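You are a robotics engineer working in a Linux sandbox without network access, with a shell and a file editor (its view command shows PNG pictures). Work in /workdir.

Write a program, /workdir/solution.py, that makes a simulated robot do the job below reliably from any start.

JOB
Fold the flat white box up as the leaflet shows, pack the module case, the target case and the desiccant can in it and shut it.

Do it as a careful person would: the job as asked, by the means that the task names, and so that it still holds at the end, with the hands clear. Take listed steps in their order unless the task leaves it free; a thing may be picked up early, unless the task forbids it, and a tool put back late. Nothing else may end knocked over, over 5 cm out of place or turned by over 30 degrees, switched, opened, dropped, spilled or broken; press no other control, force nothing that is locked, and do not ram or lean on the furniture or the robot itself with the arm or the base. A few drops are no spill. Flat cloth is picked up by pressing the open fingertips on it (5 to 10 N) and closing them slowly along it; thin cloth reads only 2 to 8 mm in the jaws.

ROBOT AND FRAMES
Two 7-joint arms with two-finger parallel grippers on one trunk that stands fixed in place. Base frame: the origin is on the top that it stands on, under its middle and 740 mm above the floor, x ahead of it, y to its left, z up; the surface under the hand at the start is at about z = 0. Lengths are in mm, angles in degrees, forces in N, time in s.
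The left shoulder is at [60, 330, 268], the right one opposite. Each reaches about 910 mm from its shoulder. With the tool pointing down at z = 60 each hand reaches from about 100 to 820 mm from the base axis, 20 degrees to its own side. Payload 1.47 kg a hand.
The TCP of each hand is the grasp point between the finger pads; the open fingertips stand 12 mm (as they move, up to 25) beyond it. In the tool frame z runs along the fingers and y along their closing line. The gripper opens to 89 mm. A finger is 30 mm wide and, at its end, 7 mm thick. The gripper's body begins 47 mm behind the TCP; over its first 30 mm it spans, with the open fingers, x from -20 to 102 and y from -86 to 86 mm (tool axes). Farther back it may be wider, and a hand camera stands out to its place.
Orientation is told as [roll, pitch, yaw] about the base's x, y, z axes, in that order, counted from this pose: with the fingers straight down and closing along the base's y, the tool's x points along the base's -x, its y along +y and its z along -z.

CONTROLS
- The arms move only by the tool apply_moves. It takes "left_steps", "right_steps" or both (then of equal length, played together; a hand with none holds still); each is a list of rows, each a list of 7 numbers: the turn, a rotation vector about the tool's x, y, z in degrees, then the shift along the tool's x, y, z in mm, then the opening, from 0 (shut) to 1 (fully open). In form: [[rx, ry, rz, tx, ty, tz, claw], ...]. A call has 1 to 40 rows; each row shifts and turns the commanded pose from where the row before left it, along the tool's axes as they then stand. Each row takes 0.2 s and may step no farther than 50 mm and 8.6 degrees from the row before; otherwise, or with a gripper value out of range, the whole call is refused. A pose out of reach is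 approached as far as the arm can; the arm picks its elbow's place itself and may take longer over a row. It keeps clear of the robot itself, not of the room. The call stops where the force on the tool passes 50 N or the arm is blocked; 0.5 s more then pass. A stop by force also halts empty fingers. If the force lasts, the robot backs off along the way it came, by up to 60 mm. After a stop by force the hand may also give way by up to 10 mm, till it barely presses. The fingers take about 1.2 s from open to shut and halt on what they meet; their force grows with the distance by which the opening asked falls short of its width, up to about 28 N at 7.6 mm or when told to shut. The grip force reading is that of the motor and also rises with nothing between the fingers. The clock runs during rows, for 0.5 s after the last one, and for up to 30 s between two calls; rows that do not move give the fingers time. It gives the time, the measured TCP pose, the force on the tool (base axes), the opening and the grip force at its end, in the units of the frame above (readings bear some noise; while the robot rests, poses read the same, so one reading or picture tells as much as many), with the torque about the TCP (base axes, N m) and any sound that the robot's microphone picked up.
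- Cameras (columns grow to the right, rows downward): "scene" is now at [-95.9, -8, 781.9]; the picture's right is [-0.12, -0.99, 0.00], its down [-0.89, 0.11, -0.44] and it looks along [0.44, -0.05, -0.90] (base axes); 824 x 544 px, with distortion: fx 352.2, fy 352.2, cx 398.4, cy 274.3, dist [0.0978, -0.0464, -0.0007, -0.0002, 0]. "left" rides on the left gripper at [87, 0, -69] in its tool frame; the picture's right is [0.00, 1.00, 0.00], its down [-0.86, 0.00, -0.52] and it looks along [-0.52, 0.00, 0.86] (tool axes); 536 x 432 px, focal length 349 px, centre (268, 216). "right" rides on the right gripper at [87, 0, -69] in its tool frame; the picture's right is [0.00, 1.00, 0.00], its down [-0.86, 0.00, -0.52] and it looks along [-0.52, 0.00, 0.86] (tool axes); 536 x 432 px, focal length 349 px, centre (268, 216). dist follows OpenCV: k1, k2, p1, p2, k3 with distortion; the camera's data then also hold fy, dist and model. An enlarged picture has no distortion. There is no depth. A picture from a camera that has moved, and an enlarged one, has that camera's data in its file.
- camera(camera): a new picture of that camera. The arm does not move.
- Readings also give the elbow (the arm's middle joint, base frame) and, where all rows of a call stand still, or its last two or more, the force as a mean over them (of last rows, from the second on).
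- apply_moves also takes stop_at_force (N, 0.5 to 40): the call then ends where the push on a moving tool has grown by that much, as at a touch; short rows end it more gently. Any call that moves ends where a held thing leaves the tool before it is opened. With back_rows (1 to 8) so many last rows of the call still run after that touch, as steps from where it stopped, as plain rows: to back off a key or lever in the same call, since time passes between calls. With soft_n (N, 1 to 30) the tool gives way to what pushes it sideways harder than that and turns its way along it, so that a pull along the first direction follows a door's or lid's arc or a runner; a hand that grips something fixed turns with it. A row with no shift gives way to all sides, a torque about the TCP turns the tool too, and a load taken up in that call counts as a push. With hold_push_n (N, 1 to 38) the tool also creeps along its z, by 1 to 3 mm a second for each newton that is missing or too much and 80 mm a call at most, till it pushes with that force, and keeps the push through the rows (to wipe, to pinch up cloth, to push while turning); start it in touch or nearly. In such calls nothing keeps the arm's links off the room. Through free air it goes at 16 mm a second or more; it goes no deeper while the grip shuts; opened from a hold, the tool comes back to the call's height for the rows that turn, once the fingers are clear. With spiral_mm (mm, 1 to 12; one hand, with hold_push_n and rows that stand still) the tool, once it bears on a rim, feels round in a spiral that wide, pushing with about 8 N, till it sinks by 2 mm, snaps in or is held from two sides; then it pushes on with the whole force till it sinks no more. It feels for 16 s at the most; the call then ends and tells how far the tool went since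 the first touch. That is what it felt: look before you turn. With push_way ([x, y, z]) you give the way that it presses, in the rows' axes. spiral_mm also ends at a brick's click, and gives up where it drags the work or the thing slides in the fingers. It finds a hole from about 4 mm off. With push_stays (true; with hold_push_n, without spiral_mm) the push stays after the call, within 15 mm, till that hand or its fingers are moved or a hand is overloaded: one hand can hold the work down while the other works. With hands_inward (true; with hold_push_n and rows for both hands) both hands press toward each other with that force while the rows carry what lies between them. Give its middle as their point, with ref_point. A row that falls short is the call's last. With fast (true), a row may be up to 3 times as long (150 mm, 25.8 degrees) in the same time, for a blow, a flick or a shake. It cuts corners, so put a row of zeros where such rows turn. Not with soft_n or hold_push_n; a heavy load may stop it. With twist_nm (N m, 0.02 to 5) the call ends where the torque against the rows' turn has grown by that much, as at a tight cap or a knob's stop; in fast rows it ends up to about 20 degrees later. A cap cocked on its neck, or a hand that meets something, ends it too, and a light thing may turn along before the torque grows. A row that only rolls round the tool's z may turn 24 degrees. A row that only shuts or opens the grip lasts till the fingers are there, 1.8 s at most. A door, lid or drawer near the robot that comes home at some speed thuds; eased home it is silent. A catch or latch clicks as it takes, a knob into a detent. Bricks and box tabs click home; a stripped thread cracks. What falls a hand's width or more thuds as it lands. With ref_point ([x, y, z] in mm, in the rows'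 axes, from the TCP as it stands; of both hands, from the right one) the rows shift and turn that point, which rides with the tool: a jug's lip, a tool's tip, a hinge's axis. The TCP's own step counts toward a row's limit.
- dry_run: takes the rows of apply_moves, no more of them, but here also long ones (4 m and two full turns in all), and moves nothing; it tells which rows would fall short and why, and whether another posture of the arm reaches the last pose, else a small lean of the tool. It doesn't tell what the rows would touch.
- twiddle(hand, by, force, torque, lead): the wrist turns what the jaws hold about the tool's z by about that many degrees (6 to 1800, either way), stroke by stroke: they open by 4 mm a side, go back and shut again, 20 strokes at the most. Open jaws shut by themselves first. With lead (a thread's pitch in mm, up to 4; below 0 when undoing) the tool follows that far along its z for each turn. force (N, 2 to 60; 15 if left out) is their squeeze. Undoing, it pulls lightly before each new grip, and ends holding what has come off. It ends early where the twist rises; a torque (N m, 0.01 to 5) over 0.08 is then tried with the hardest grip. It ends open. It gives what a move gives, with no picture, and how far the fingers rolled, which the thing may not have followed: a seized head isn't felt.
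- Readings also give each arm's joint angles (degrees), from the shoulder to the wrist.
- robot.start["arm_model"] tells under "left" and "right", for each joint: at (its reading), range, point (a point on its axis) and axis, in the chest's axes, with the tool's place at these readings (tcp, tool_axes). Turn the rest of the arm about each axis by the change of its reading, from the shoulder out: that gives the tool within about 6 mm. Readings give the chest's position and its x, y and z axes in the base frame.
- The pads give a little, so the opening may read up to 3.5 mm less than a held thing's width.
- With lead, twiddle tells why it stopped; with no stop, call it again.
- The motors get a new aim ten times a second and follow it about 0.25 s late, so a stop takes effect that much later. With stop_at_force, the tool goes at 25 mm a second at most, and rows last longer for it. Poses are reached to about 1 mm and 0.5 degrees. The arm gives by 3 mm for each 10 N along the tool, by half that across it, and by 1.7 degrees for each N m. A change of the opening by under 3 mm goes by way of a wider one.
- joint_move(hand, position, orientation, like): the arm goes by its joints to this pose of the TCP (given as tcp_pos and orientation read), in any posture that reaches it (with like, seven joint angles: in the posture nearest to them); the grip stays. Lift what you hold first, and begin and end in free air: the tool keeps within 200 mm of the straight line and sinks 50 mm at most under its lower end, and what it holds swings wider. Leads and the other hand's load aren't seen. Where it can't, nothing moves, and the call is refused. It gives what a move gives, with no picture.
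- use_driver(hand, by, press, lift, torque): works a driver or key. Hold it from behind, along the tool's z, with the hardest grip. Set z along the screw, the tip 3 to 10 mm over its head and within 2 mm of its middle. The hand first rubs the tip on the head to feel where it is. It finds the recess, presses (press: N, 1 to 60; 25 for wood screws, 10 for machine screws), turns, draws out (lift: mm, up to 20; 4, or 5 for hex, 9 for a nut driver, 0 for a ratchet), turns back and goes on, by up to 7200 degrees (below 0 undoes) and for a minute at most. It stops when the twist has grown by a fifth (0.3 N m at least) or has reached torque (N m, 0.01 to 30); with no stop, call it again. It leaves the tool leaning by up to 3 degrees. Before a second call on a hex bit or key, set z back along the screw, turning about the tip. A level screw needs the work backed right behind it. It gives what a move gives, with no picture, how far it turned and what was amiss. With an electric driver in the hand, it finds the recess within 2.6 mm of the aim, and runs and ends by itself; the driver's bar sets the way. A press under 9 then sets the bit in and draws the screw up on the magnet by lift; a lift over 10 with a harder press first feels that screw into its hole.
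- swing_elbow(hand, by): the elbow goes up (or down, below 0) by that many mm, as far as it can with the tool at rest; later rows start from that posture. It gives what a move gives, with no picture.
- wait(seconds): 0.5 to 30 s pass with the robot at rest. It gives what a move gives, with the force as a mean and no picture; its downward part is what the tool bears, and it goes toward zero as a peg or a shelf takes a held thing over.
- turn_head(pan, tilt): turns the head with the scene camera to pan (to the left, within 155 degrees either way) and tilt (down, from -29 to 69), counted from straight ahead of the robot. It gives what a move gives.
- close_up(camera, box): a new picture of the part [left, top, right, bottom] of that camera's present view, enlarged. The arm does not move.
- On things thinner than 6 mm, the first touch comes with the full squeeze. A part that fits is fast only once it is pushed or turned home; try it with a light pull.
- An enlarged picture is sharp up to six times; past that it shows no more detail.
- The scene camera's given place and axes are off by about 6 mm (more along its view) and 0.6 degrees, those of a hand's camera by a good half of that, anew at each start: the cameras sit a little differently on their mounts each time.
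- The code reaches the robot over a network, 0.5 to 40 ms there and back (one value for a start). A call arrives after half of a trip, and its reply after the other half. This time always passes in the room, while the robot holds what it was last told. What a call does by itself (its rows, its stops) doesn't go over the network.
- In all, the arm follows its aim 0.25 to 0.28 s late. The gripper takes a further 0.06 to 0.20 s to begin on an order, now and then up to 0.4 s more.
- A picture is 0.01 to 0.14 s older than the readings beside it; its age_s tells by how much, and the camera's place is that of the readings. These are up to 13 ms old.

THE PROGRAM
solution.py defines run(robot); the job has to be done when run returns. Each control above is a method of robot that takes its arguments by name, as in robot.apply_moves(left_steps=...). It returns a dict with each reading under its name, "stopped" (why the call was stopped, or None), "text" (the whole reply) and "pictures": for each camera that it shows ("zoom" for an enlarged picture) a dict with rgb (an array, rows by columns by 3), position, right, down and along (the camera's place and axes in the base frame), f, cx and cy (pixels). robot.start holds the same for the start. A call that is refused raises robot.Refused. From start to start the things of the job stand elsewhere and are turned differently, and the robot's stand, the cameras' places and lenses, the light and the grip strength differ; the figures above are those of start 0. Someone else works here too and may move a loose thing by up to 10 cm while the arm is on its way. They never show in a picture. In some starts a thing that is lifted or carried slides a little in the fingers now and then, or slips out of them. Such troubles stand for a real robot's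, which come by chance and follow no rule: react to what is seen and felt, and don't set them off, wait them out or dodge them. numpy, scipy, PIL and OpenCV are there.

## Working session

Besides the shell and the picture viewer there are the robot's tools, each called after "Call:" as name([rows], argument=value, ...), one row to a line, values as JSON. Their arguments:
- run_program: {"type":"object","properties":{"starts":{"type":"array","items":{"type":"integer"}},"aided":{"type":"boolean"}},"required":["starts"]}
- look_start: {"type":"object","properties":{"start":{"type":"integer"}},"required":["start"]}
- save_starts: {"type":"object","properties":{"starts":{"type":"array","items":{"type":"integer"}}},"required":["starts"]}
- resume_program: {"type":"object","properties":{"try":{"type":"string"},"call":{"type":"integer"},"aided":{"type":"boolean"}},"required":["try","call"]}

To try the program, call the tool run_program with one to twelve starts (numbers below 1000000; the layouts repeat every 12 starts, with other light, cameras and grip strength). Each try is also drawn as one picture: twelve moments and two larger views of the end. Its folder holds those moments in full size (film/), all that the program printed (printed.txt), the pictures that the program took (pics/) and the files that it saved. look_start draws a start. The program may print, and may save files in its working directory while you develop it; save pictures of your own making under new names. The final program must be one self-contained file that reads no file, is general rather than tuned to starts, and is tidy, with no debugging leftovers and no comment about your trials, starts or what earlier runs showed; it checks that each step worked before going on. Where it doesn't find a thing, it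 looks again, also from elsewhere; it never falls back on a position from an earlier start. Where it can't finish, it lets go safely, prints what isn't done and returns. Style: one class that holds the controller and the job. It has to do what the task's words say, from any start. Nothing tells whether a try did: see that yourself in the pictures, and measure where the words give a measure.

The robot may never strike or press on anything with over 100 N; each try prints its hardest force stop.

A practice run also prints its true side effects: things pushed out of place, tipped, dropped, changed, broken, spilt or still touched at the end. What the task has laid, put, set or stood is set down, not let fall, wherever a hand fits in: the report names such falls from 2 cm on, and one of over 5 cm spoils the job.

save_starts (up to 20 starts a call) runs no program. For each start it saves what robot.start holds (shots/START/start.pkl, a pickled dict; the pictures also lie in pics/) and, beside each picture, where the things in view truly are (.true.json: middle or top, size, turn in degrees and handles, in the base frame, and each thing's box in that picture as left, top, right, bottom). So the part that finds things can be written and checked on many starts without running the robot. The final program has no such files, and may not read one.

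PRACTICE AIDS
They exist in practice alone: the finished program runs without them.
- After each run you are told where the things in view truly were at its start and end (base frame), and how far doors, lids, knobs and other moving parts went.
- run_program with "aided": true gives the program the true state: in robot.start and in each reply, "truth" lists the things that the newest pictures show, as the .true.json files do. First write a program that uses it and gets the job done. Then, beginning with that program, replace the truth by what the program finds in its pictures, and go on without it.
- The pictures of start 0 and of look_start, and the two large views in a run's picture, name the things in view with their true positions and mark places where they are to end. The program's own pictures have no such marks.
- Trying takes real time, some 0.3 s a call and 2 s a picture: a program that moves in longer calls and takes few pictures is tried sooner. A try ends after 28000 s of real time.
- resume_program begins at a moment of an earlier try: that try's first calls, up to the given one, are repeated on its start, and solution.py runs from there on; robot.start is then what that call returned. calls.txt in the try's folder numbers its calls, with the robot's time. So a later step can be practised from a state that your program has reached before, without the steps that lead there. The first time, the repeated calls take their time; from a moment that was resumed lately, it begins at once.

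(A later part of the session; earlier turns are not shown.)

```bash
cd /workdir && ls && wc -l p*.py && cat mk2.sh
```

```text
__pycache__
dev.py
e1.py
e2.py
e3.py
job.py
job_v1.py
job_v2.py
kin.py
last.sh
lib.py
m1.txt
m2.txt
mk.sh
mk2.sh
mock.py
mock_st.py
mont.py
mosaic.py
off.py
p0_head.py
p1_motion.py
p2_see.py
p3_fold.py
p4_rest.py
p5_pack.py
p6_shut.py
p7_run.py
pics
rect.py
res.npy
runs
see0.py
shots
solution.py
st.py
start0
t.py
t1.py
t2.py
t3.py
t4.py
t5.py
t6.py
t7.py
t8.py
t9.py
vw.py
  155 p0_head.py
  157 p1_motion.py
  224 p2_see.py
  295 p3_fold.py
  223 p4_rest.py
  136 p5_pack.py
   59 p6_shut.py
   57 p7_run.py
 1306 total
#!/bin/bash
# ./mk2.sh [runs/NNN_startK/state_N.z]  -> dev solution.py (with the saved controller state for a resume at call N)
cd /workdir; cat p[0-7]_*.py > job.py; cat job.py dev.py st.py > solution.py; [ -n "$1" ] && echo "STATE='$(base64 -w0 $1)'" >> solution.py; python3 -m py_compile solution.py; date +%T
```

```bash
cd /workdir && cat p0_head.py p1_motion.py
```

```text
import re
from contextlib import suppress
from itertools import product

import cv2
import numpy as np
from scipy import ndimage
from scipy.optimize import least_squares
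from scipy.spatial.distance import cdist
from scipy.spatial.transform import Rotation

HANDS = ("left", "right")
TRIES = 3
DOWN = np.diag([-1.0, 1.0, -1.0])
UP = np.array([0.0, 0.0, 1.0])
OPEN = 89.0
WRIST = 247.0
MAST = np.array([(45, 0, 70)] + [(0, 0, z) for z in range(0, 600, 25)])

# The fingers (mm)
PLATE = 6.1
BAR = 12.7
BAR_START = 8.0
HALF_FINGER = 15.5

# The blank (mm); a runs across it and b from its front to its lid, both from the middle of the floor
CARD = 3.2
SIDE = 86.6
END = 81.6
WALL = 39.1
EAR = 78.3
WING = 82.5
LID = 152.8
LID_TOP = 222.2
LID_PLANE = 87.0
RIM = WALL + CARD / 2
FRONT_EDGE = [(0, -164), (30, -164), (30, -167), (65, -167), (65, -164), (81, -164), (83.5, -127.8)]
SIDE_EDGE = [(89.6, -128.2), (113.5, -128.2), (123.7, -108), (123.7, -78.3), (125.7, -78.3), (125.7, 78.3),
             (123.7, 78.3), (123.7, 104), (113.5, 124), (90, 124)]
LID_EDGE = [(90, 128.6), (95.3, 132.4), (101, 139), (106.7, 147.7), (113.3, 160.5), (113.3, 254.5), (83.7, 266),
            (82.5, 273.4), (77.5, 273.4), (66, 303.8), (0, 303.8)]
TRAY_EDGE = [(0, -83.2), (85.5, -83.2), (85.5, 78)]

# The things to pack: their size, the size of their label or lid, and their place (a, b) in the box (mm)
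THINGS = {"module case": dict(size=(104, 52, 20), face=(89.5, 37.5), home=(-38, 5)),
          "target case": dict(size=(70, 48, 22), face=(57, 34.5), home=(36, -19)),
          "desiccant can": dict(size=(29, 29, 26), face=(29, 27.5), home=(36, 45))}

# Places (mm)
WORK = (245.0, 15.0)
LID_SHIFT = (12.0, -85.0)
PACKING = (255.0, 0.0)
ASIDE = (350.0, 370.0, 340.0)
PARK = {"left": ((320.0, 330.0, 180.0), 245), "right": ((320.0, -220.0, 180.0), 110)}
SURVEY = [(370, 150, 340, 180, -8), (370, -110, 340, 180, -8), (400, -380, 340, 180, -8), (480, -160, 340, 180, -22),
          (480, -440, 340, 180, -22), (330, -540, 340, 180, 0), (400, -250, 340, 270, 0), (400, -450, 340, 90, 0)]
CELL = 2.0
TABLE = np.dstack(np.meshgrid(np.arange(-200, 700, CELL), np.arange(-800, 600, CELL), indexing="ij"))


class Failure(Exception):
    """A step did not work and could not be put right."""


def vec(*values):
    return np.array(values, float)


def turn(axis, degrees):
    return Rotation.from_euler(axis, degrees, degrees=True).as_matrix()


def unit(degrees):
    return vec(np.cos(np.radians(degrees)), np.sin(np.radians(degrees)))


def heading(v):
    return np.degrees(np.arctan2(v[1], v[0]))


def tip_length(width):
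    """How far the fingertips stand beyond the TCP at this opening."""
    return np.sqrt(55.0 ** 2 - (width / 2 - 9.0) ** 2) - 29.8


def tool(yaw, lean_a=0.0, lean_b=0.0):
    """Axes of a tool that points down, its wrist leaning toward +a and +b by these angles."""
    return turn("y", lean_a) @ turn("x", -lean_b) @ turn("z", yaw) @ DOWN


def raised(points, z):
    """Points of the table's plane, lifted to this height."""
    return np.insert(np.asarray(points, float), 2, z, axis=-1)


def placed(points, pose):
    """Points of a thing's own plane, for the thing at this (x, y, yaw)."""
    return np.asarray(points) @ turn("z", pose[2])[:2, :2].T + pose[:2]


def along_edges(*edges):
    """Points and outward normals along these (corners, side), where side -1 mirrors the corners."""
    points, normals = [], []
    for corners, side in edges:
        for start, end in zip(np.array(corners), np.array(corners[1:])):
            length = np.linalg.norm(end - start)
            way = (end - start) / length
            for step in np.arange(3, length - 2.9, 3):
                points.append((start + step * way) * (side, 1))
                normals.append((side * way[1], -way[0]))
    return np.array(points), np.array(normals)


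def both(corners):
    return (corners, 1), (corners, -1)


def cells(points):
    """The indices of the table's cells under these points."""
    index = np.clip(np.rint((points - TABLE[0, 0]) / CELL), 0, np.array(TABLE.shape[:2]) - 1).astype(int)
    return index[..., 0], index[..., 1]


def distance_to(taken):
    """For each cell of the table, how far the nearest taken one is; below zero inside of them."""
    return CELL * (ndimage.distance_transform_edt(~taken) - ndimage.distance_transform_edt(taken))


def covered(corners):
    """The cells of the table under this polygon."""
    polygon = np.int32(np.column_stack(cells(corners)[::-1]))
    return cv2.fillPoly(np.zeros(TABLE.shape[:2], np.uint8), [polygon], 1) > 0


def rectangle(length, width):
    return np.array([(1, 1), (-1, 1), (-1, -1), (1, -1)]) * (length / 2, width / 2)


class BoxPacker:
    def __init__(self, robot):
        self.robot = robot
        self.state = robot.start
        self.models = robot.start["arm_model"]
        self.chest = vec(*robot.start["chest position"])
        self.bias = {h: np.zeros(3) for h in HANDS}
        self.mount = {h: np.zeros(6) for h in HANDS}
        self.aim = {h: self.pose(h) + (min(OPEN, self.state[h + "_width"]),) for h in HANDS}
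        self.holder = self.load = None
        self.box = None
        self.flat_sides = [1, -1]
        self.flat_front = True
        self.tray = False
        self.things = {}
        self.work = self.taken = self.leaflet = None

    # ---------------------------------------------------------------- motion

    def call(self, name, **args):
        reply = getattr(self.robot, name)(**args)
        if "left_tcp_pos" in reply:
            self.state = reply
        return reply

    def pose(self, hand):
        return self.bias[hand] + self.state[hand + "_tcp_pos"], turn("xyz", self.state[hand + "_orientation"]) @ DOWN

    def force(self, hand):
        return vec(*self.state[hand + "_force"])

    def move_both(self, paths, step=25.0, angle=8.0, laden=False, **options):
        """Leads each hand through its waypoints (place, axes, opening), in step with the other."""
        tracks = {h: [self.aim[h]] for h in paths}
        for goals in zip(*paths.values()):
            starts = [tracks[h][-1] for h in paths]
            turns = [Rotation.from_matrix(s[1].T @ g[1]).as_rotvec() for s, g in zip(starts, goals)]
            count = max(max(np.linalg.norm(g[0] - s[0]) / step, np.degrees(np.linalg.norm(t)) / angle)
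                        for s, g, t in zip(starts, goals, turns))
            count = max(1, int(np.ceil(count - 1e-6)))
            for hand, s, g, t in zip(paths, starts, goals, turns):
                tracks[hand] += [(s[0] + k * (g[0] - s[0]), s[1] @ Rotation.from_rotvec(k * t).as_matrix(),
                                  s[2] + k * (g[2] - s[2])) for k in np.arange(1, count + 1) / count]
        for first in range(0, len(next(iter(tracks.values()))) - 1, 40):
            parts = {h: track[first:first + 41] for h, track in tracks.items()}
            rows = {h + "_steps": [self.row(a, b) for a, b in zip(part, part[1:])] for h, part in parts.items()}
            reply = self.call("apply_moves", **rows, **options)
            self.aim.update({h: part[-1] for h, part in parts.items()})
            if reply["stopped"] or "as far as the arm can" in reply["text"]:
                self.settle(*paths)
                stop = re.search(r"row (\d+)(.*)", reply["stopped"] or "")
                jolt = stop and self.holder and self.holder[0] not in paths and f"({self.holder[0]} hand)" in stop[2]
                if jolt:
                    self.settle(self.holder[0])
                    self.press(self.holder[0], 0.85 * self.holder[1])
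                if jolt or stop and "left the tool" in stop[2] and not laden:
                    rest = {h: track[first + int(stop[1]):] for h, track in tracks.items()}
                    return self.move_both(rest, step, angle, **options)
                return reply["stopped"] or "the arm fell short"
        return None

    def settle(self, *hands):
        """Takes the measured pose as the one that the next rows start from."""
        self.aim.update({h: self.pose(h) + self.aim[h][2:] for h in hands})

    @staticmethod
    def row(start, goal):
        spin = Rotation.from_matrix(start[1].T @ goal[1]).as_rotvec(degrees=True)
        return [float(x) for x in (*spin, *(start[1].T @ (goal[0] - start[0])), np.clip(goal[2] / OPEN, 0, 1))]

    def move(self, hand, *waypoints, **options):
        stopped = self.move_both({hand: waypoints}, **options)
        if stopped:
            raise Failure(f"the {hand} hand was held up: {stopped}")

    def feel(self, hand, waypoint, force=2.0, step=1.0):
        """Moves toward the waypoint till the hand touches something, and tells whether it did."""
        return bool(self.move_both({hand: [waypoint]}, step, stop_at_force=force))

    def grip(self, hand, width):
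        return self.move(hand, self.aim[hand][:2] + (width,))

    def shifted(self, hand, shift):
        place, axes, width = self.aim[hand]
        return place + shift, axes, width

    def shoulder(self, hand):
        return self.chest + self.models[hand]["point"][0]

    def chain(self, hand, joints):
        """The TCP, the tool's axes, and a point and the axis of each joint, at these joint angles."""
        model = self.models[hand]
        spin, shift, points, axes = np.eye(3), self.chest, [], []
        for point, axis, angle in zip(np.array(model["point"]), np.array(model["axis"]), joints - vec(*model["at"])):
            points.append(spin @ point + shift)
            axes.append(spin @ axis)
            step = Rotation.from_rotvec(axis * angle, degrees=True).as_matrix()
            shift, spin = shift + spin @ (point - step @ point), spin @ step
        return spin @ model["tcp"] + shift, spin @ np.transpose(model["tool_axes"]), np.array(points), np.array(axes)

    def posture(self, hand, place, axes):
        """Joint angles that give this pose with the elbow upright."""
        sign = np.sign(self.models[hand]["axis"][0][2])
        joints = vec(sign * heading(place - WRIST * axes[:, 2] - self.shoulder(hand)) - 10, -10, 10, 120, 0, 70, 0)
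        joints[6] = sign * heading(self.chain(hand, joints)[1].T @ axes[:, 0])
        for _ in range(40):
            tcp, now, points, hinges = self.chain(hand, joints)
            error = np.r_[place - tcp, 300 * Rotation.from_matrix(axes @ now.T).as_rotvec()]
            jacobian = np.vstack([np.cross(hinges, tcp - points).T, 300 * hinges.T])
            jacobian[:, 2] = 0
            step = np.degrees(jacobian.T @ np.linalg.solve(jacobian @ jacobian.T + 100 * np.eye(6), error))
            joints += step * 20 / max(20, np.abs(step).max())
            if np.abs(step).max() < 0.1:
                break
        joints[6] = (joints[6] + 180) % 360 - 180
        return joints

    def body(self, hand, waypoint):
        """The elbow, and points along the middle of the arm, the hand and its camera, at this waypoint."""
        place, axes, _ = waypoint
        joints = self.chain(hand, self.posture(hand, place, axes))[2]
        spine = [joints[0] * (1, 1, 0), *joints[[0, 3, 5]],
                 *place + np.array([(0, 0, -WRIST), (0, 0, -65), (60, 0, -65)]) @ axes.T]
        return joints[3], np.linspace(spine[:-1], spine[1:], 12).reshape(-1, 3)

    def jump(self, hand, place, axes):
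        """Goes by the joints to a pose in free air, ending with the elbow upright."""
        angles = Rotation.from_matrix(axes @ DOWN).as_euler("xyz", degrees=True)
        self.call("joint_move", hand=hand, position=place.tolist(), orientation=angles.tolist(),
                  like=self.posture(hand, place, axes).tolist())
        self.settle(hand)
        if np.linalg.norm(self.aim[hand][0] - place) > 10:
            raise Failure(f"the {hand} arm could not be brought round")

    def bearing(self, hand, waypoint):
        """A waypoint's yaw, lean and opening, the yaw counted so that the wrist's stop is never crossed."""
        place, axes, width = waypoint
        lean = Rotation.align_vectors([axes[:, 2]], [-UP])[0]
        stop = heading(place - WRIST * axes[:, 2] - self.shoulder(hand))
        yaw = stop + (heading(-lean.inv().apply(axes[:, 0])) - stop) % 360
        return vec(yaw, *lean.as_rotvec(degrees=True) @ tool(yaw), width)

    def route(self, hand, goal, height):
        """Waypoints that lead straight to above the goal, no lower than this, and keep off the arm's own base."""
        base, ends = self.shoulder(hand)[:2], (self.aim[hand], goal)
        start, end = (vec(*(w[0][:2] - base), max(w[0][2], height), *self.bearing(hand, w)) for w in ends)
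        count = int(max(np.linalg.norm((end - start)[:3]) / 34, np.linalg.norm((end - start)[3:7]) / 7.5)) + 2
        bulge = abs(heading(end) - heading(start)) * np.sin(np.linspace(0, np.pi, count))
        radii = np.minimum(np.linspace(np.hypot(*start[:2]), np.hypot(*end[:2]), count) + bulge / 2, 300)
        return [(vec(*(base + p[:2] * max(1, radius / np.hypot(*p[:2]))), p[2]),
                 tool(p[3]) @ Rotation.from_rotvec(p[4:7], degrees=True).as_matrix(), p[7])
                for p, radius in zip(np.linspace(start, end, count), radii)]

    def travel(self, hand, goal, height=95.0, **options):
        """Goes to the goal through free air in legs, as the errors of relative steps add up."""
        route = self.route(hand, goal, height)
        legs = len(route) // 12 + 1
        for k in range(legs):
            self.move(hand, *route[k * len(route) // legs:(k + 1) * len(route) // legs], step=37, **options)
            self.settle(hand)
        self.move(hand, route[-1], goal, **options)

    def park(self, hand, height=130.0):
        """Brings the hand, open, to where it waits with its camera on the work place."""
        place, yaw = PARK[hand]
        if np.linalg.norm(self.aim[hand][0] - place) > 5:
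            self.travel(hand, (vec(*place), tool(yaw), OPEN), height)

    def give_way(self):
        """Lifts the left hand clear of all that the right one may have to reach."""
        if self.aim["left"][0][2] < 320:
            self.park("left")
            self.travel("left", (vec(*ASIDE), tool(PARK["left"][1]), 0.0))
```

```bash
cd /workdir && cat p2_see.py
```

```text
    # ---------------------------------------------------------------- seeing

    def snapshot(self, hand):
        """A picture from the hand's camera; "green" is above zero on the mat, "cut" on the card's brown edges."""
        picture = self.call("camera", camera=hand)["pictures"][hand]
        rgb = cv2.GaussianBlur(np.float32(picture["rgb"]), (0, 0), 0.7) + 4
        r, g, b = cv2.split(rgb)
        green = np.minimum.reduce([np.log(g * g / (r * b)) - 0.3, 2 * np.log(g / np.maximum(r, b)) - 0.16, g / 42 - 1])
        level = np.median(g[green > 0]) if (green > 0).mean() > 0.02 else 0.7 * np.median(g)
        cut = cv2.morphologyEx(np.log(r / b), cv2.MORPH_TOPHAT, np.ones((11, 11)))
        return dict(hand=hand, rgb=rgb, green=green, cut=cut, light=rgb.min(2) / level, eye=vec(*picture["position"]),
                    axes=np.column_stack([picture[key] for key in ("right", "down", "along")]),
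                    f=picture["f"], centre=vec(picture["cx"], picture["cy"]) - 0.5)

    def look_from(self, x, y, z, yaw=180, lean=0, hand="right"):
        self.travel(hand, (vec(x, y, z), tool(yaw, lean), OPEN))
        return self.snapshot(hand)

    def camera(self, view):
        mount = self.mount[view["hand"]]
        return (view["eye"] + self.bias[view["hand"]] + view["axes"] @ mount[:3],
                view["axes"] @ Rotation.from_rotvec(mount[3:], degrees=True).as_matrix())

    def project(self, view, points):
        eye, axes = self.camera(view)
        local = (points - eye) @ axes
        return view["centre"] + view["f"] * local[..., :2] / np.maximum(local[..., 2:], 1)

    def cast(self, view, pixels, z):
        """Where the rays through these pixels meet the level z."""
        eye, axes = self.camera(view)
        rays = raised((pixels - view["centre"]) / view["f"], 1) @ axes.T
        return eye[:2] + rays[:, :2] * (z - eye[2]) / np.minimum(rays[:, 2:], -0.01)

    def sample(self, view, layer, points):
        """What a layer of the view holds at these points of the room; zero outside the picture."""
        pixels = np.array(self.project(view, points), np.float32, ndmin=3)
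        return cv2.remap(view[layer], pixels, None, cv2.INTER_LINEAR).squeeze()

    def outline(self):
        """Points, normals and the height of those edges of the box that stand out against the mat by now."""
        if self.tray:
            return *along_edges(*both(TRAY_EDGE)), RIM
        edges = [*both(LID_EDGE), *both(FRONT_EDGE) * self.flat_front, *[(SIDE_EDGE, s) for s in self.flat_sides]]
        return *along_edges(*edges), CARD

    def search_box(self, views):
        """The (x, y, yaw) at which the outline has most card inside it and most mat outside."""
        points, normals, z = self.outline()
        table = raised(TABLE[::2, ::2], z)
        mat = np.any([self.sample(view, "green", table) > 0 for view in views], axis=0)
        card = np.any([self.sample(view, "light", table) > 0.9 for view in views], axis=0) & ~mat
        best = (-np.inf,)
        for yaw in range(-180, 180, 4):
            kernel = np.zeros((171, 171), np.float32)
            for out in (-20, -16, -12, -8, -4, 4, 8, 12, 16, 20):
                index = np.rint(placed(points + out * normals, (0, 0, yaw)) / (2 * CELL)).astype(int) + 85
                np.add.at(kernel, tuple(index.T), -np.sign(out))
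            score = cv2.filter2D(np.float32(card) - mat, -1, kernel, borderType=cv2.BORDER_CONSTANT)
            best = max(best, (score.max(), *table.reshape(-1, 3)[score.argmax(), :2], yaw))
        return vec(*best[1:])

    def edge_pixels(self, view, pose, reach):
        """Where the view shows the outline's points, sought this far to both sides, and which it shows at all."""
        points, normals, z = self.outline()
        steps = np.linspace(-reach, reach, 41)
        across = raised(placed(points[:, None] + steps[:, None] * normals[:, None], pose), z)
        light = self.sample(view, "light", across)
        inside, outside = (self.sample(view, "green", raised(placed(points + out * normals, pose), z)) > 0
                           for out in (-reach, reach + 3))
        seen = outside & ~inside & (light[:, 0] > 1.25 * light[:, -1])
        drop = light[:, :-2] - light[:, 2:]
        weights = np.maximum(drop - 0.6 * drop.max(1, keepdims=True), 1e-9)
        out = (weights @ steps[1:-1] / weights.sum(1))[:, None]
        return self.project(view, raised(placed(points + out * normals, pose), z))[seen], seen

    def fit_box(self, views, pose, calibrate=False):
        """Fits the outline to the views, and with it the camera's seat on the hand if asked to.

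        Gives the pose and the share of the outline that was seen to agree with it."""
        points, normals, z = self.outline()
        hand = views[0]["hand"]

        def gaps(values):
            if calibrate:
                self.mount[hand] = values[3:].copy()
            corners, ways = placed(points, values[:3]), placed(normals, (0, 0, values[2]))
            return np.concatenate([((self.cast(view, pixels, z) - corners[seen]) * ways[seen]).sum(1)
                                   for view, (pixels, seen) in zip(views, found)]
                                  + [self.mount[hand] / (4, 4, 4, 0.4, 0.4, 0.4)])

        values = np.r_[pose, self.mount[hand] if calibrate else ()]
        for reach in (14, 8, 5, 4):
            found = [self.edge_pixels(view, values[:3], reach) for view in views]
            values = least_squares(gaps, values, loss="soft_l1", f_scale=reach / 10).x
            agrees = np.abs(gaps(values)[:-6]) < 2
        agreed = np.concatenate([np.flatnonzero(seen) for _, seen in found])[agrees]
        return values[:3], len(set(agreed)) / len(points)

    def above_box(self, ahead, aside):
        """A place for a look, so far from the middle of the box, that is clear of the mast and the leaflet."""
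        return np.clip(placed((0, 0 if self.tray else 60), self.box) + (ahead, aside), (230, -130), (330, 210))

    def locate(self):
        """Finds the box anew, from above where it last was or else from elsewhere, and gives that view."""
        if self.box[1] > 60:
            self.give_way()
        for elsewhere in SURVEY[:3]:
            spot = self.above_box(55, 0)
            view = self.look_from(*spot, 300)
            pose, share = self.fit_box([view], self.search_box([view]))
            self.note(f"located {pose} {share:.2f}")
            if share < 0.5:
                self.give_way()
                pose = self.search_box([view, self.look_from(*elsewhere)])
            self.box = pose
            if share >= 0.5 and np.linalg.norm(self.above_box(55, 0) - spot) < 30:
                return view
            self.give_way()
        raise Failure("the box was not found")

    def calibrate(self, hand, views):
        """Finds how the hand's camera sits from these and more views of the blank, and gives the blank's pose."""
        for ahead, aside, yaw in ((20, 60, 270), (55, 40, 180), (55, -90, 180), (20, -70, 100)):
            views.append(self.look_from(*self.above_box(ahead, aside), 210, yaw, hand=hand))
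        pose, share = self.fit_box(views, self.box, calibrate=True)
        self.note(f"calibrated {hand} {pose} {share:.2f} {self.mount[hand]}")
        if share < 0.6 or np.abs(self.mount[hand]).max() > 20:
            self.mount[hand] = np.zeros(6)
            raise Failure(f"the {hand} camera's views of the blank do not agree")
        return pose

    def check_in_place(self):
        """Makes sure that no camera sees the mat where the box is meant to be."""
        points, normals, z = self.outline()
        inside = raised(placed(points - 5 * normals, self.box), z)
        for hand in HANDS:
            if self.mount[hand].any() and (self.sample(self.snapshot(hand), "green", inside) > 0).sum() > 8:
                raise Failure("the box has shifted")

    def fold_angle(self, view, edge, angles):
        """That one of the angles at which the points edge(angle) of the box lie on a cut edge; 0 if there is none."""
        points = np.array([edge(angle) for angle in angles]) @ self.axes.T + (*self.box[:2], 0)
        scores = self.sample(view, "cut", points).mean(1)
        self.note(f"angle {angles[scores.argmax()]} {scores.max():.2f} {np.median(scores):.2f}")
        return angles[scores.argmax()] if scores.max() > 0.06 else 0

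    def shows_mat(self, view, start, end):
        """Whether the view has the mat behind this line of the box's frame."""
        points = np.linspace(start, end, 15) @ self.axes.T + (*self.box[:2], 0)
        return np.mean(self.sample(view, "green", points) > 0) > 0.6

    def spot(self, view, name, floor=0.0):
        """The (x, y, yaw) of the thing, if the view shows all of its label or lid."""
        height, face = floor + THINGS[name]["size"][2], THINGS[name]["face"]
        r, g, b = cv2.split(view["rgb"])
        can = name == "desiccant can"
        mask = (r > 1.45 * g) & (g > b) if can else (view["light"] > 0.85) & (b < 1.15 * r) & (view["green"] < 0)
        for contour in cv2.findContours(np.uint8(mask), cv2.RETR_LIST, cv2.CHAIN_APPROX_NONE)[0]:
            if cv2.contourArea(contour, oriented=True) > -100:
                continue
            points = np.float32(self.cast(view, contour[:, 0], height))
            middle, size, yaw = cv2.minAreaRect(points)
            if not np.allclose(sorted(size, reverse=True), face, rtol=0.05, atol=2.5):
                continue
            pose = vec(*middle, yaw + 90 * (size[0] < size[1]))
            corners = placed(rectangle(face[0] + 7, face[1] + 7), pose)
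            border = raised(np.linspace(corners, np.roll(corners, 1, axis=0), 8), height)
            red, _, blue = np.median(self.sample(view, "rgb", border), axis=(0, 1))
            dark = np.median(self.sample(view, "light", border)) < 0.5
            filled = cv2.contourArea(cv2.convexHull(points)) / np.prod(size)
            if 0.74 < filled < 0.87 if can else filled > 0.92 and (dark if name == "module case" else blue > 1.25 * red):
                return pose
        return None

    def spot_in(self, views, name):
        """The thing's pose in the nearest of the views that show it."""
        found = [(view, self.spot(view, name)) for view in views]
        found = [(np.linalg.norm(pose[:2] - view["eye"][:2]), *pose) for view, pose in found if pose is not None]
        return vec(*min(found)[1:]) if found else None

    def footprint(self, name, margin=0.0):
        length, width, _ = THINGS[name]["size"]
        return covered(placed(rectangle(length + 2 * margin, width + 2 * margin), self.things[name]))

    def chart(self, views):
        """Notes which cells of the table are taken by the leaflet and by whatever else has to stay as it is."""
        mat, thin = np.zeros((2, *TABLE.shape[:2]), bool)
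        for view in views:
            dark = view["light"] < 0.72 * cv2.morphologyEx(view["light"], cv2.MORPH_CLOSE, np.ones((9, 9)))
            amid_mat = cv2.blur(np.float32(view["green"] > 0), (21, 21)) > 0.7
            view["thin"] = cv2.dilate(np.float32(dark & amid_mat), None)
            mat |= self.sample(view, "green", raised(TABLE, 0)) > 0.05
            thin |= self.sample(view, "thin", raised(TABLE, 1)) > 0.5
        x, y = TABLE.transpose(2, 0, 1)
        mat = ndimage.binary_opening(mat, iterations=2)
        half = np.array(FRONT_EDGE + SIDE_EDGE + LID_EDGE)
        blank = distance_to(covered(placed(np.vstack([half, half[::-1] * (-1, 1)]), self.box))) < 12
        loose = np.any([blank] + [self.footprint(name, 20) for name in self.things], axis=0)
        self.taken = (thin | ~mat) & ~loose & (x > 150) & ((y < 300) | (x > 330))
        on_mat = covered(cv2.convexHull(np.float32(TABLE[mat]))[:, 0])
        self.leaflet = distance_to(distance_to(distance_to(self.taken & on_mat) < -50) < 60)

    def room(self, but=None):
        """For each cell of the table, how far it is from all that lies there but the box and this thing."""
        return distance_to(np.any([self.taken] + [self.footprint(n) for n in self.things if n != but], axis=0))

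    def survey(self):
        """Looks the table over for the blank, the three things and the free room."""
        for hand, place, axes in (("left", ASIDE, tool(PARK["left"][1])), ("right", (400, -380, 340), tool(180))):
            self.move(hand, self.shifted(hand, UP * max(0, 330 - self.aim[hand][0][2]))[:2] + (0.0,))
            self.jump(hand, vec(*place), axes)
        views = [self.look_from(*spot) for spot in SURVEY[4::-1]]
        self.box, _ = self.fit_box(views, self.search_box(views))
        self.box = self.calibrate("right", views)
        for spot in SURVEY[5:]:
            if any(self.spot_in(views, name) is None for name in THINGS):
                views.append(self.look_from(*spot))
        self.things = {name: self.spot_in(views, name) for name in THINGS}
        for name, pose in self.things.items():
            if pose is None:
                raise Failure(f"the {name} was not found")
        self.chart(views)
```

```bash
cd /workdir && cat p3_fold.py
```

```text
    # ---------------------------------------------------------------- the box's frame

    @property
    def axes(self):
        return turn("z", self.box[2])

    def at(self, a, b, z, axes, width=0.0, point=(0.0, 0.0)):
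        """The waypoint that puts this point of the fingertips' plane at (a, b, z) of the box."""
        place = vec(a, b, z) - axes @ vec(*point, tip_length(width))
        return vec(*self.box[:2], 0) + self.axes @ place, self.axes @ axes, width

    def where(self, hand):
        """Where the middle between the fingertips is now, in the box's frame."""
        place, axes = self.pose(hand)
        return (place + axes[:, 2] * tip_length(self.state[hand + "_width"]) - vec(*self.box[:2], 0)) @ self.axes

    def pin(self, hand, a, b, axes, push, height=85.0):
        """Holds the box's floor down with shut fingers."""
        self.travel(hand, self.at(a, b, height - 30, axes), height)
        self.check_in_place()
        self.move(hand, self.at(a, b, CARD + 12, axes), step=15)
        self.move(hand, self.at(a, b, CARD + 3, axes), step=5)
        self.press(hand, push)
        self.check_in_place()

    def press(self, hand, push):
        """Builds up a lasting push straight down, with no strain to the sides."""
        lasting = dict(push_stays=True, push_way=(-self.aim[hand][1][2]).tolist())
        self.move(hand, *[self.aim[hand]] * 3, hold_push_n=min(push, 14), **lasting)
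        for ahead in (push / 14, 1) if push > 14 else ():
            shift = 0.4 * ahead * self.force(hand) * (1, 1, 0)
            self.move(hand, *[self.shifted(hand, k * shift) for k in (0.4, 0.8, 1, 1)], hold_push_n=push, **lasting)
        self.note("pin", hand)
        self.holder = hand, push
        if self.force(hand)[2] < 0.6 * push - 1:
            raise Failure("the box could not be held down")

    def unpin(self, hand):
        self.holder = None
        self.move(hand, self.shifted(hand, 18 * UP), step=9)
        self.settle(hand)

    # ---------------------------------------------------------------- folding flat panels

    def edge_spot(self, crease, outward, yaw):
        """A function (out, z) that gives the waypoint with a finger's back that far out from the crease."""
        def spot(out, z):
            return self.at(*(crease + (out + PLATE) * outward), z, tool(yaw))
        return spot

    def lift_panel(self, hand, spot, reach, squeeze, top):
        """Presses on the edge of a flat panel, so many mm too far, and takes it up by friction to this angle."""
        outward = spot(1, 0)[0] - spot(0, 0)[0]
        self.travel(hand, spot(reach + 8, 20), 75)
        for more in (0, 1, 2, 2):
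            self.move(hand, spot(reach + 8, 20), spot(reach + 8, 4), step=8)
            if not self.feel(hand, spot(reach + 8, -5)) or self.where(hand)[2] > 2:
                raise Failure("the mat was not felt beside the panel")
            self.move(hand, spot(reach + 7, -1.4), spot(reach - 4, -1.4), step=3)
            self.note("edge", hand)
            depth = squeeze + more - (self.pose(hand)[0] - spot(reach, 0)[0]) @ outward
            arc = [spot(*reach * unit(angle) - (depth, below)) for angle, below in
                   [(0, 1.4)] * 3 + [(13, 1), (26, 1), (38, 1.5), (54, 5), (top / 2 + 27, 5), (top, 5)]]
            self.move(hand, *arc, step=2.5)
            self.note("on", hand)
            bent = self.force(hand) @ outward > 2
            self.move(hand, spot(reach + 8, 0.8 * reach), step=8)
            self.settle(hand)
            if bent:
                return
        raise Failure("a panel would not come up")

    @staticmethod
    def on_panel(angle, reach, margin=6.0):
        """Where the fingertip has to be (out from the crease, up from it) for its back to bend a panel so far."""
        along, normal = unit(angle), unit(angle - 90)
        step = vec(BAR - PLATE, -BAR_START)
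        if angle < 90:
            place = reach * along + step - (0, margin)
        else:
            place = (reach - margin) * along + step + normal * max(0.0, -normal @ step)
        return place + normal * (CARD / 2 - vec(3.0, 1.5))

    def push_over(self, hand, spot, top, dwell):
        """Bends a wall that already stands off the table on to this angle, and keeps it there a while."""
        self.move(hand, spot(WALL + 8, 20), spot(WALL + 6, 1.5), step=10)
        arc = [self.on_panel(angle, WALL) for angle in np.linspace(20, top, 9)]
        arc = [spot(out, max(1.0, z + CARD / 2)) for out, z in arc]
        self.move(hand, *arc, step=4)
        self.note("bent", hand)
        self.call("wait", seconds=dwell)
        self.move(hand, *arc[:2:-1], step=6)
        self.note("after", hand)

    # ---------------------------------------------------------------- the sides and their ears

    def stance(self, sides):
        """Chooses which of the sides to raise, the hands' roles and their places, for the most room all round."""
        room, choices = self.room(), []
        for side, (hand, holder), b in product(sides, (HANDS, HANDS[::-1]), (-58, -30, 0, 30, 58)):
            for yaw in (90, 270):
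                spot = self.edge_spot(vec(side * SIDE, b), vec(side, 0), yaw)
                ends = [self.margin(hand, spot(out, 35)) for out in (-20, WALL + 7)]
                lifter = np.vstack([body for _, body in ends])
                gap = min(ends[0][0], ends[1][0], 3 * room[cells(spot(WALL + 7 + BAR, 0)[0][:2])] + 15)
                for pin_yaw, lean in product((0, 90, 180, 270), (-20, -10, 0, 10, 20)) if gap > -20 else ():
                    pin = -64 * side, b, tool(pin_yaw, -5 * side, lean)
                    margin, body = self.margin(holder, self.at(*pin[:2], 35, pin[2]))
                    score = min(gap, margin, cdist(body, lifter).min() - 110, 30) - 0.2 * abs(lean) - 0.02 * abs(b)
                    choices.append((score, side, hand, spot, holder, pin, (yaw, pin_yaw, lean, b, gap, margin)))
        if not choices:
            raise Failure("there is no room to get at the sides")
        best = max(choices, key=lambda choice: choice[0])
        self.note(f"stance {best[0]:.0f} side {best[1]} lifter {best[2]} {np.array(best[6])}")
        return best[1:6]

    def margin(self, hand, waypoint):
        """How much room the arm has to spare at this waypoint, and points along it."""
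        place, axes, _ = waypoint
        elbow, body = self.body(hand, waypoint)
        wrist = place - WRIST * axes[:, 2] - self.shoulder(hand)
        from_stop = 180 - abs(self.bearing(hand, waypoint)[0] - heading(wrist) - 180)
        lens = place + axes @ (102, 0, -62)
        return min(440 - elbow[1], np.hypot(*wrist[:2]) - 220, cdist(body, MAST).min() - 75, 2 * from_stop - 15,
                   self.leaflet[cells(lens[:2])] + 0.4 * lens[2]), body

    def raise_side(self, sides):
        side, hand, spot, holder, pin = self.stance(sides)
        height = 45 if len(self.flat_sides) == 2 else 75
        for each in HANDS[::-1]:
            self.park(each)
        if spot(0, 0)[0][0] < self.box[0]:
            self.travel(hand, spot(WALL + 7, 35), height)
        self.pin(holder, *pin, 30, height)
        if side in self.flat_sides:
            self.lift_panel(hand, spot, WALL, 10.5, 85)
            self.flat_sides.remove(side)
        self.push_over(hand, spot, 141, 10)
        self.unpin(holder)
        for each in sorted(HANDS, key=lambda h: -self.aim[h][0][0]):
            self.park(each, height if each == holder else 75)

    def plan_slide(self, wrist):
        """Poses that lead the blank to the work place past all else, with room for the wrist over this point of it."""
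        places = np.reshape(np.meshgrid(np.arange(80, 330, 10), np.arange(-200, 300, 10)), (2, -1)).T
        points = along_edges(*both(FRONT_EDGE + SIDE_EDGE + LID_EDGE))[0][::2]
        points[:, 0] = np.clip(points[:, 0], *[side * (130 if side in self.flat_sides else 100) for side in (-1, 1)])
        sheet = np.reshape(np.meshgrid(np.arange(-100, 101, 25), np.arange(-150, 301, 25)), (2, -1)).T
        room, feet = self.room(), [(0, 0)] + [self.shoulder(hand)[:2] for hand in HANDS]
        foot_room = cdist(TABLE.reshape(-1, 2), feet).min(1).reshape(room.shape)
        yaw = (self.box[2] + 90) % 360 - 90
        yaws = np.linspace(yaw, 0, int(max(abs(yaw) / 5, np.linalg.norm(self.box[:2] - self.work[:2]) / 15)) + 3)
        hops, cost, back = cdist(places, places) ** 2, np.sum((places - self.box[:2]) ** 2, axis=1), []
        for yaw in yaws[1:-1]:
            under, hold = cells(places[:, None] + placed(points, (0, 0, yaw))), places + placed(wrist, (0, 0, yaw))
            off_mast, _, off_base = cdist(feet, hold)
            lacks = [14 - room[under].min(1), 105 - off_mast, 85 - hold[:, 0], 250 - off_base]
            overlap = np.maximum(0, 55 - foot_room[cells(places[:, None] + placed(sheet, (0, 0, yaw)))]).sum(1)
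            options = cost + 100 * np.sum(np.maximum(0, lacks) ** 2, axis=0) + 10 * overlap + hops
            back.append(options.argmin(1))
            cost = options.min(1)
        index, path = cdist(places, [self.work[:2]]).argmin(), [self.work[:2]]
        for choice in back[::-1]:
            index = choice[index]
            path.append(places[index])
        path = np.array(path + [self.box[:2]])[::-1]
        path[1:-1] = (path[:-2] + 2 * path[1:-1] + path[2:]) / 4
        return np.column_stack([path, yaws])

    def carry(self):
        """Takes the blank by a standing side and brings it toward the work place, as far as one grip allows."""
        hand = "right"
        side = max({1, -1} - set(self.flat_sides), key=lambda s: s * self.axes[0, 0])
        a, b, lean = side * (SIDE + 2.5), 40, 10 * side
        path = self.plan_slide((a + 4.7 * lean, b))
        path, yaw = (path, 270) if path[0, 2] < 110 else (path[path[:, 2] > 15], 90)
        axes, lifted = tool(yaw, lean), turn("x", 2) @ tool(yaw, lean)
        self.travel(hand, self.at(a + 3 * side, b, 52, axes, 40))
        self.check_in_place()
        if self.feel(hand, self.at(a, b, 18, axes, 40), force=5, step=5):
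            raise Failure("the fingers did not go over the side")
        self.move(hand, self.at(a, b, 14, axes))
        self.pinch(hand, CARD, "the side")
        self.move(hand, self.at(a, b, 31, lifted), step=6)
        waypoints = []
        for self.box in path:
            waypoints.append(self.at(a, b, 31, lifted))
        for leg in np.array_split(np.arange(len(path)), len(path) // 10 + 1):
            self.move(hand, *[waypoints[k] for k in leg], step=10, angle=3, laden=True)
            self.settle(hand)
            self.note("carried", hand)
        self.move(hand, self.at(a, b, 14, axes), step=6)
        self.grip(hand, 30)
        self.move(hand, self.shifted(hand, 50 * UP))

    def pinch(self, hand, thickness, what, within=3.0):
        """Shuts the fingers and makes sure that they hold something of this thickness."""
        self.grip(hand, 0)
        self.note("pinched " + what, hand)
        if not max(1.0, thickness - within) < self.state[hand + "_width"] < thickness + within:
            raise Failure(f"{what} is not between the fingers")

    def astray(self):
        return np.linalg.norm(self.box[:2] - self.work[:2]) > 8 or abs(heading(self.axes[:, 0])) > 3

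    def bring_in(self):
        """Sees to it that the blank lies square at the work place, and gives a view of it there."""
        for _ in range(5):
            view = self.locate()
            if not self.astray():
                return view
            self.carry()
        raise Failure("the blank could not be brought to the work place")

    def side_angle(self, view, side, first=-60, last=60):
        def edge(angle):
            a, z = WALL * unit(angle) + (SIDE, CARD / 2)
            return np.linspace((side * a, first, z), (side * a, last, z), 30)
        return self.fold_angle(view, edge, range(50, 110))

    def match_hands(self):
        """Has the left hand look at the blank too, so that both hands agree on where it is."""
        for hand in HANDS[::-1]:
            self.park(hand)
        shift = placed((0, 60), self.box) - placed((0, 60), self.calibrate("left", []))
        if np.linalg.norm(shift) > 7:
            self.mount["left"] = np.zeros(6)
            raise Failure("the hands do not agree on where the blank is")
        self.bias["left"][:2] += shift
        self.settle("left")

    def fold_sides(self):
        if len(self.flat_sides) == 2:
            self.raise_side(self.flat_sides)
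        for _ in range(4):
            view = self.bring_in()
            if not self.mount["left"].any():
                self.match_hands()
            low = self.flat_sides or [side for side in (1, -1) if self.side_angle(view, side) < 73]
            if not low:
                return
            self.raise_side(low)
        raise Failure("the sides do not stay up")

    def ear_angle(self, view, side, end):
        tilt = self.side_angle(view, side, 30 * end, 75 * end)

        def edge(angle):
            out, up = np.array([(10, 15, 20, 25, 30, 35, 40), (37, 37, 37, 37, 35.5, 33.5, 31)])[..., None]
            a, z = (up * unit(tilt) + out * unit(angle)[1] * unit(tilt + 90) + (SIDE, CARD / 2)).T
            return np.column_stack([side * a, end * (EAR + out * unit(angle)[0]), z])
        return self.fold_angle(view, edge, range(0, 140, 2))

    def fold_ear(self, hand, side, end):
        path = []
        for angle, lean in np.linspace((-30, 9), (146, 0), 10):
            axes = tool(180 + 80 * end) if side > 0 else tool(180 + 45 * end, lean / 3, -lean * end)
            along, normal = vec(-side, end) * unit(90 - angle), vec(side, end) * unit(angle)
            reach = max(np.array([(HALF_FINGER, PLATE), (8, BAR)]) @ np.abs(normal @ axes[:2, :2]))
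            place = vec(side * (SIDE + 2), end * EAR) + 32 * along + (reach + CARD / 2 - 1) * normal
            path.append(self.at(*place, 9, axes))
        self.travel(hand, path[0], 76)
        self.move(hand, *path, step=6)
        self.note("ear", hand)
        self.call("wait", seconds=5)
        self.move(hand, *path[:3:-1], step=10)

    def fold_ears(self, end):
        """Folds both ears in at the back (end 1) or at the front (end -1)."""
        hand, holder = HANDS[::end]
        self.hold_blank(holder, 12)
        unfolded = (-1, 1)
        for _ in range(3):
            for side in unfolded:
                self.fold_ear(hand, side, end)
            view = self.look_from(*placed((45, 110 * end), self.box), 190, hand=hand)
            unfolded = [side for side in (-1, 1) if self.ear_angle(view, side, end) < 65]
            if not unfolded:
                return
        raise Failure("the ears do not stay in")

    def hold_blank(self, hand, push):
        """Has this hand hold the blank down from its own end, while the other one waits."""
        end = 1 if hand == "left" else -1
        if self.holder and self.holder[0] == hand:
            if self.holder[1] < 0.7 * push:
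                self.press(hand, push)
            return
        if self.holder:
            self.unpin(self.holder[0])
        elif self.astray():
            self.bring_in()
        self.park(HANDS[::end][1], 80)
        self.pin(hand, 0, 25 * end, tool(180, 0, 19 * end), push)
```

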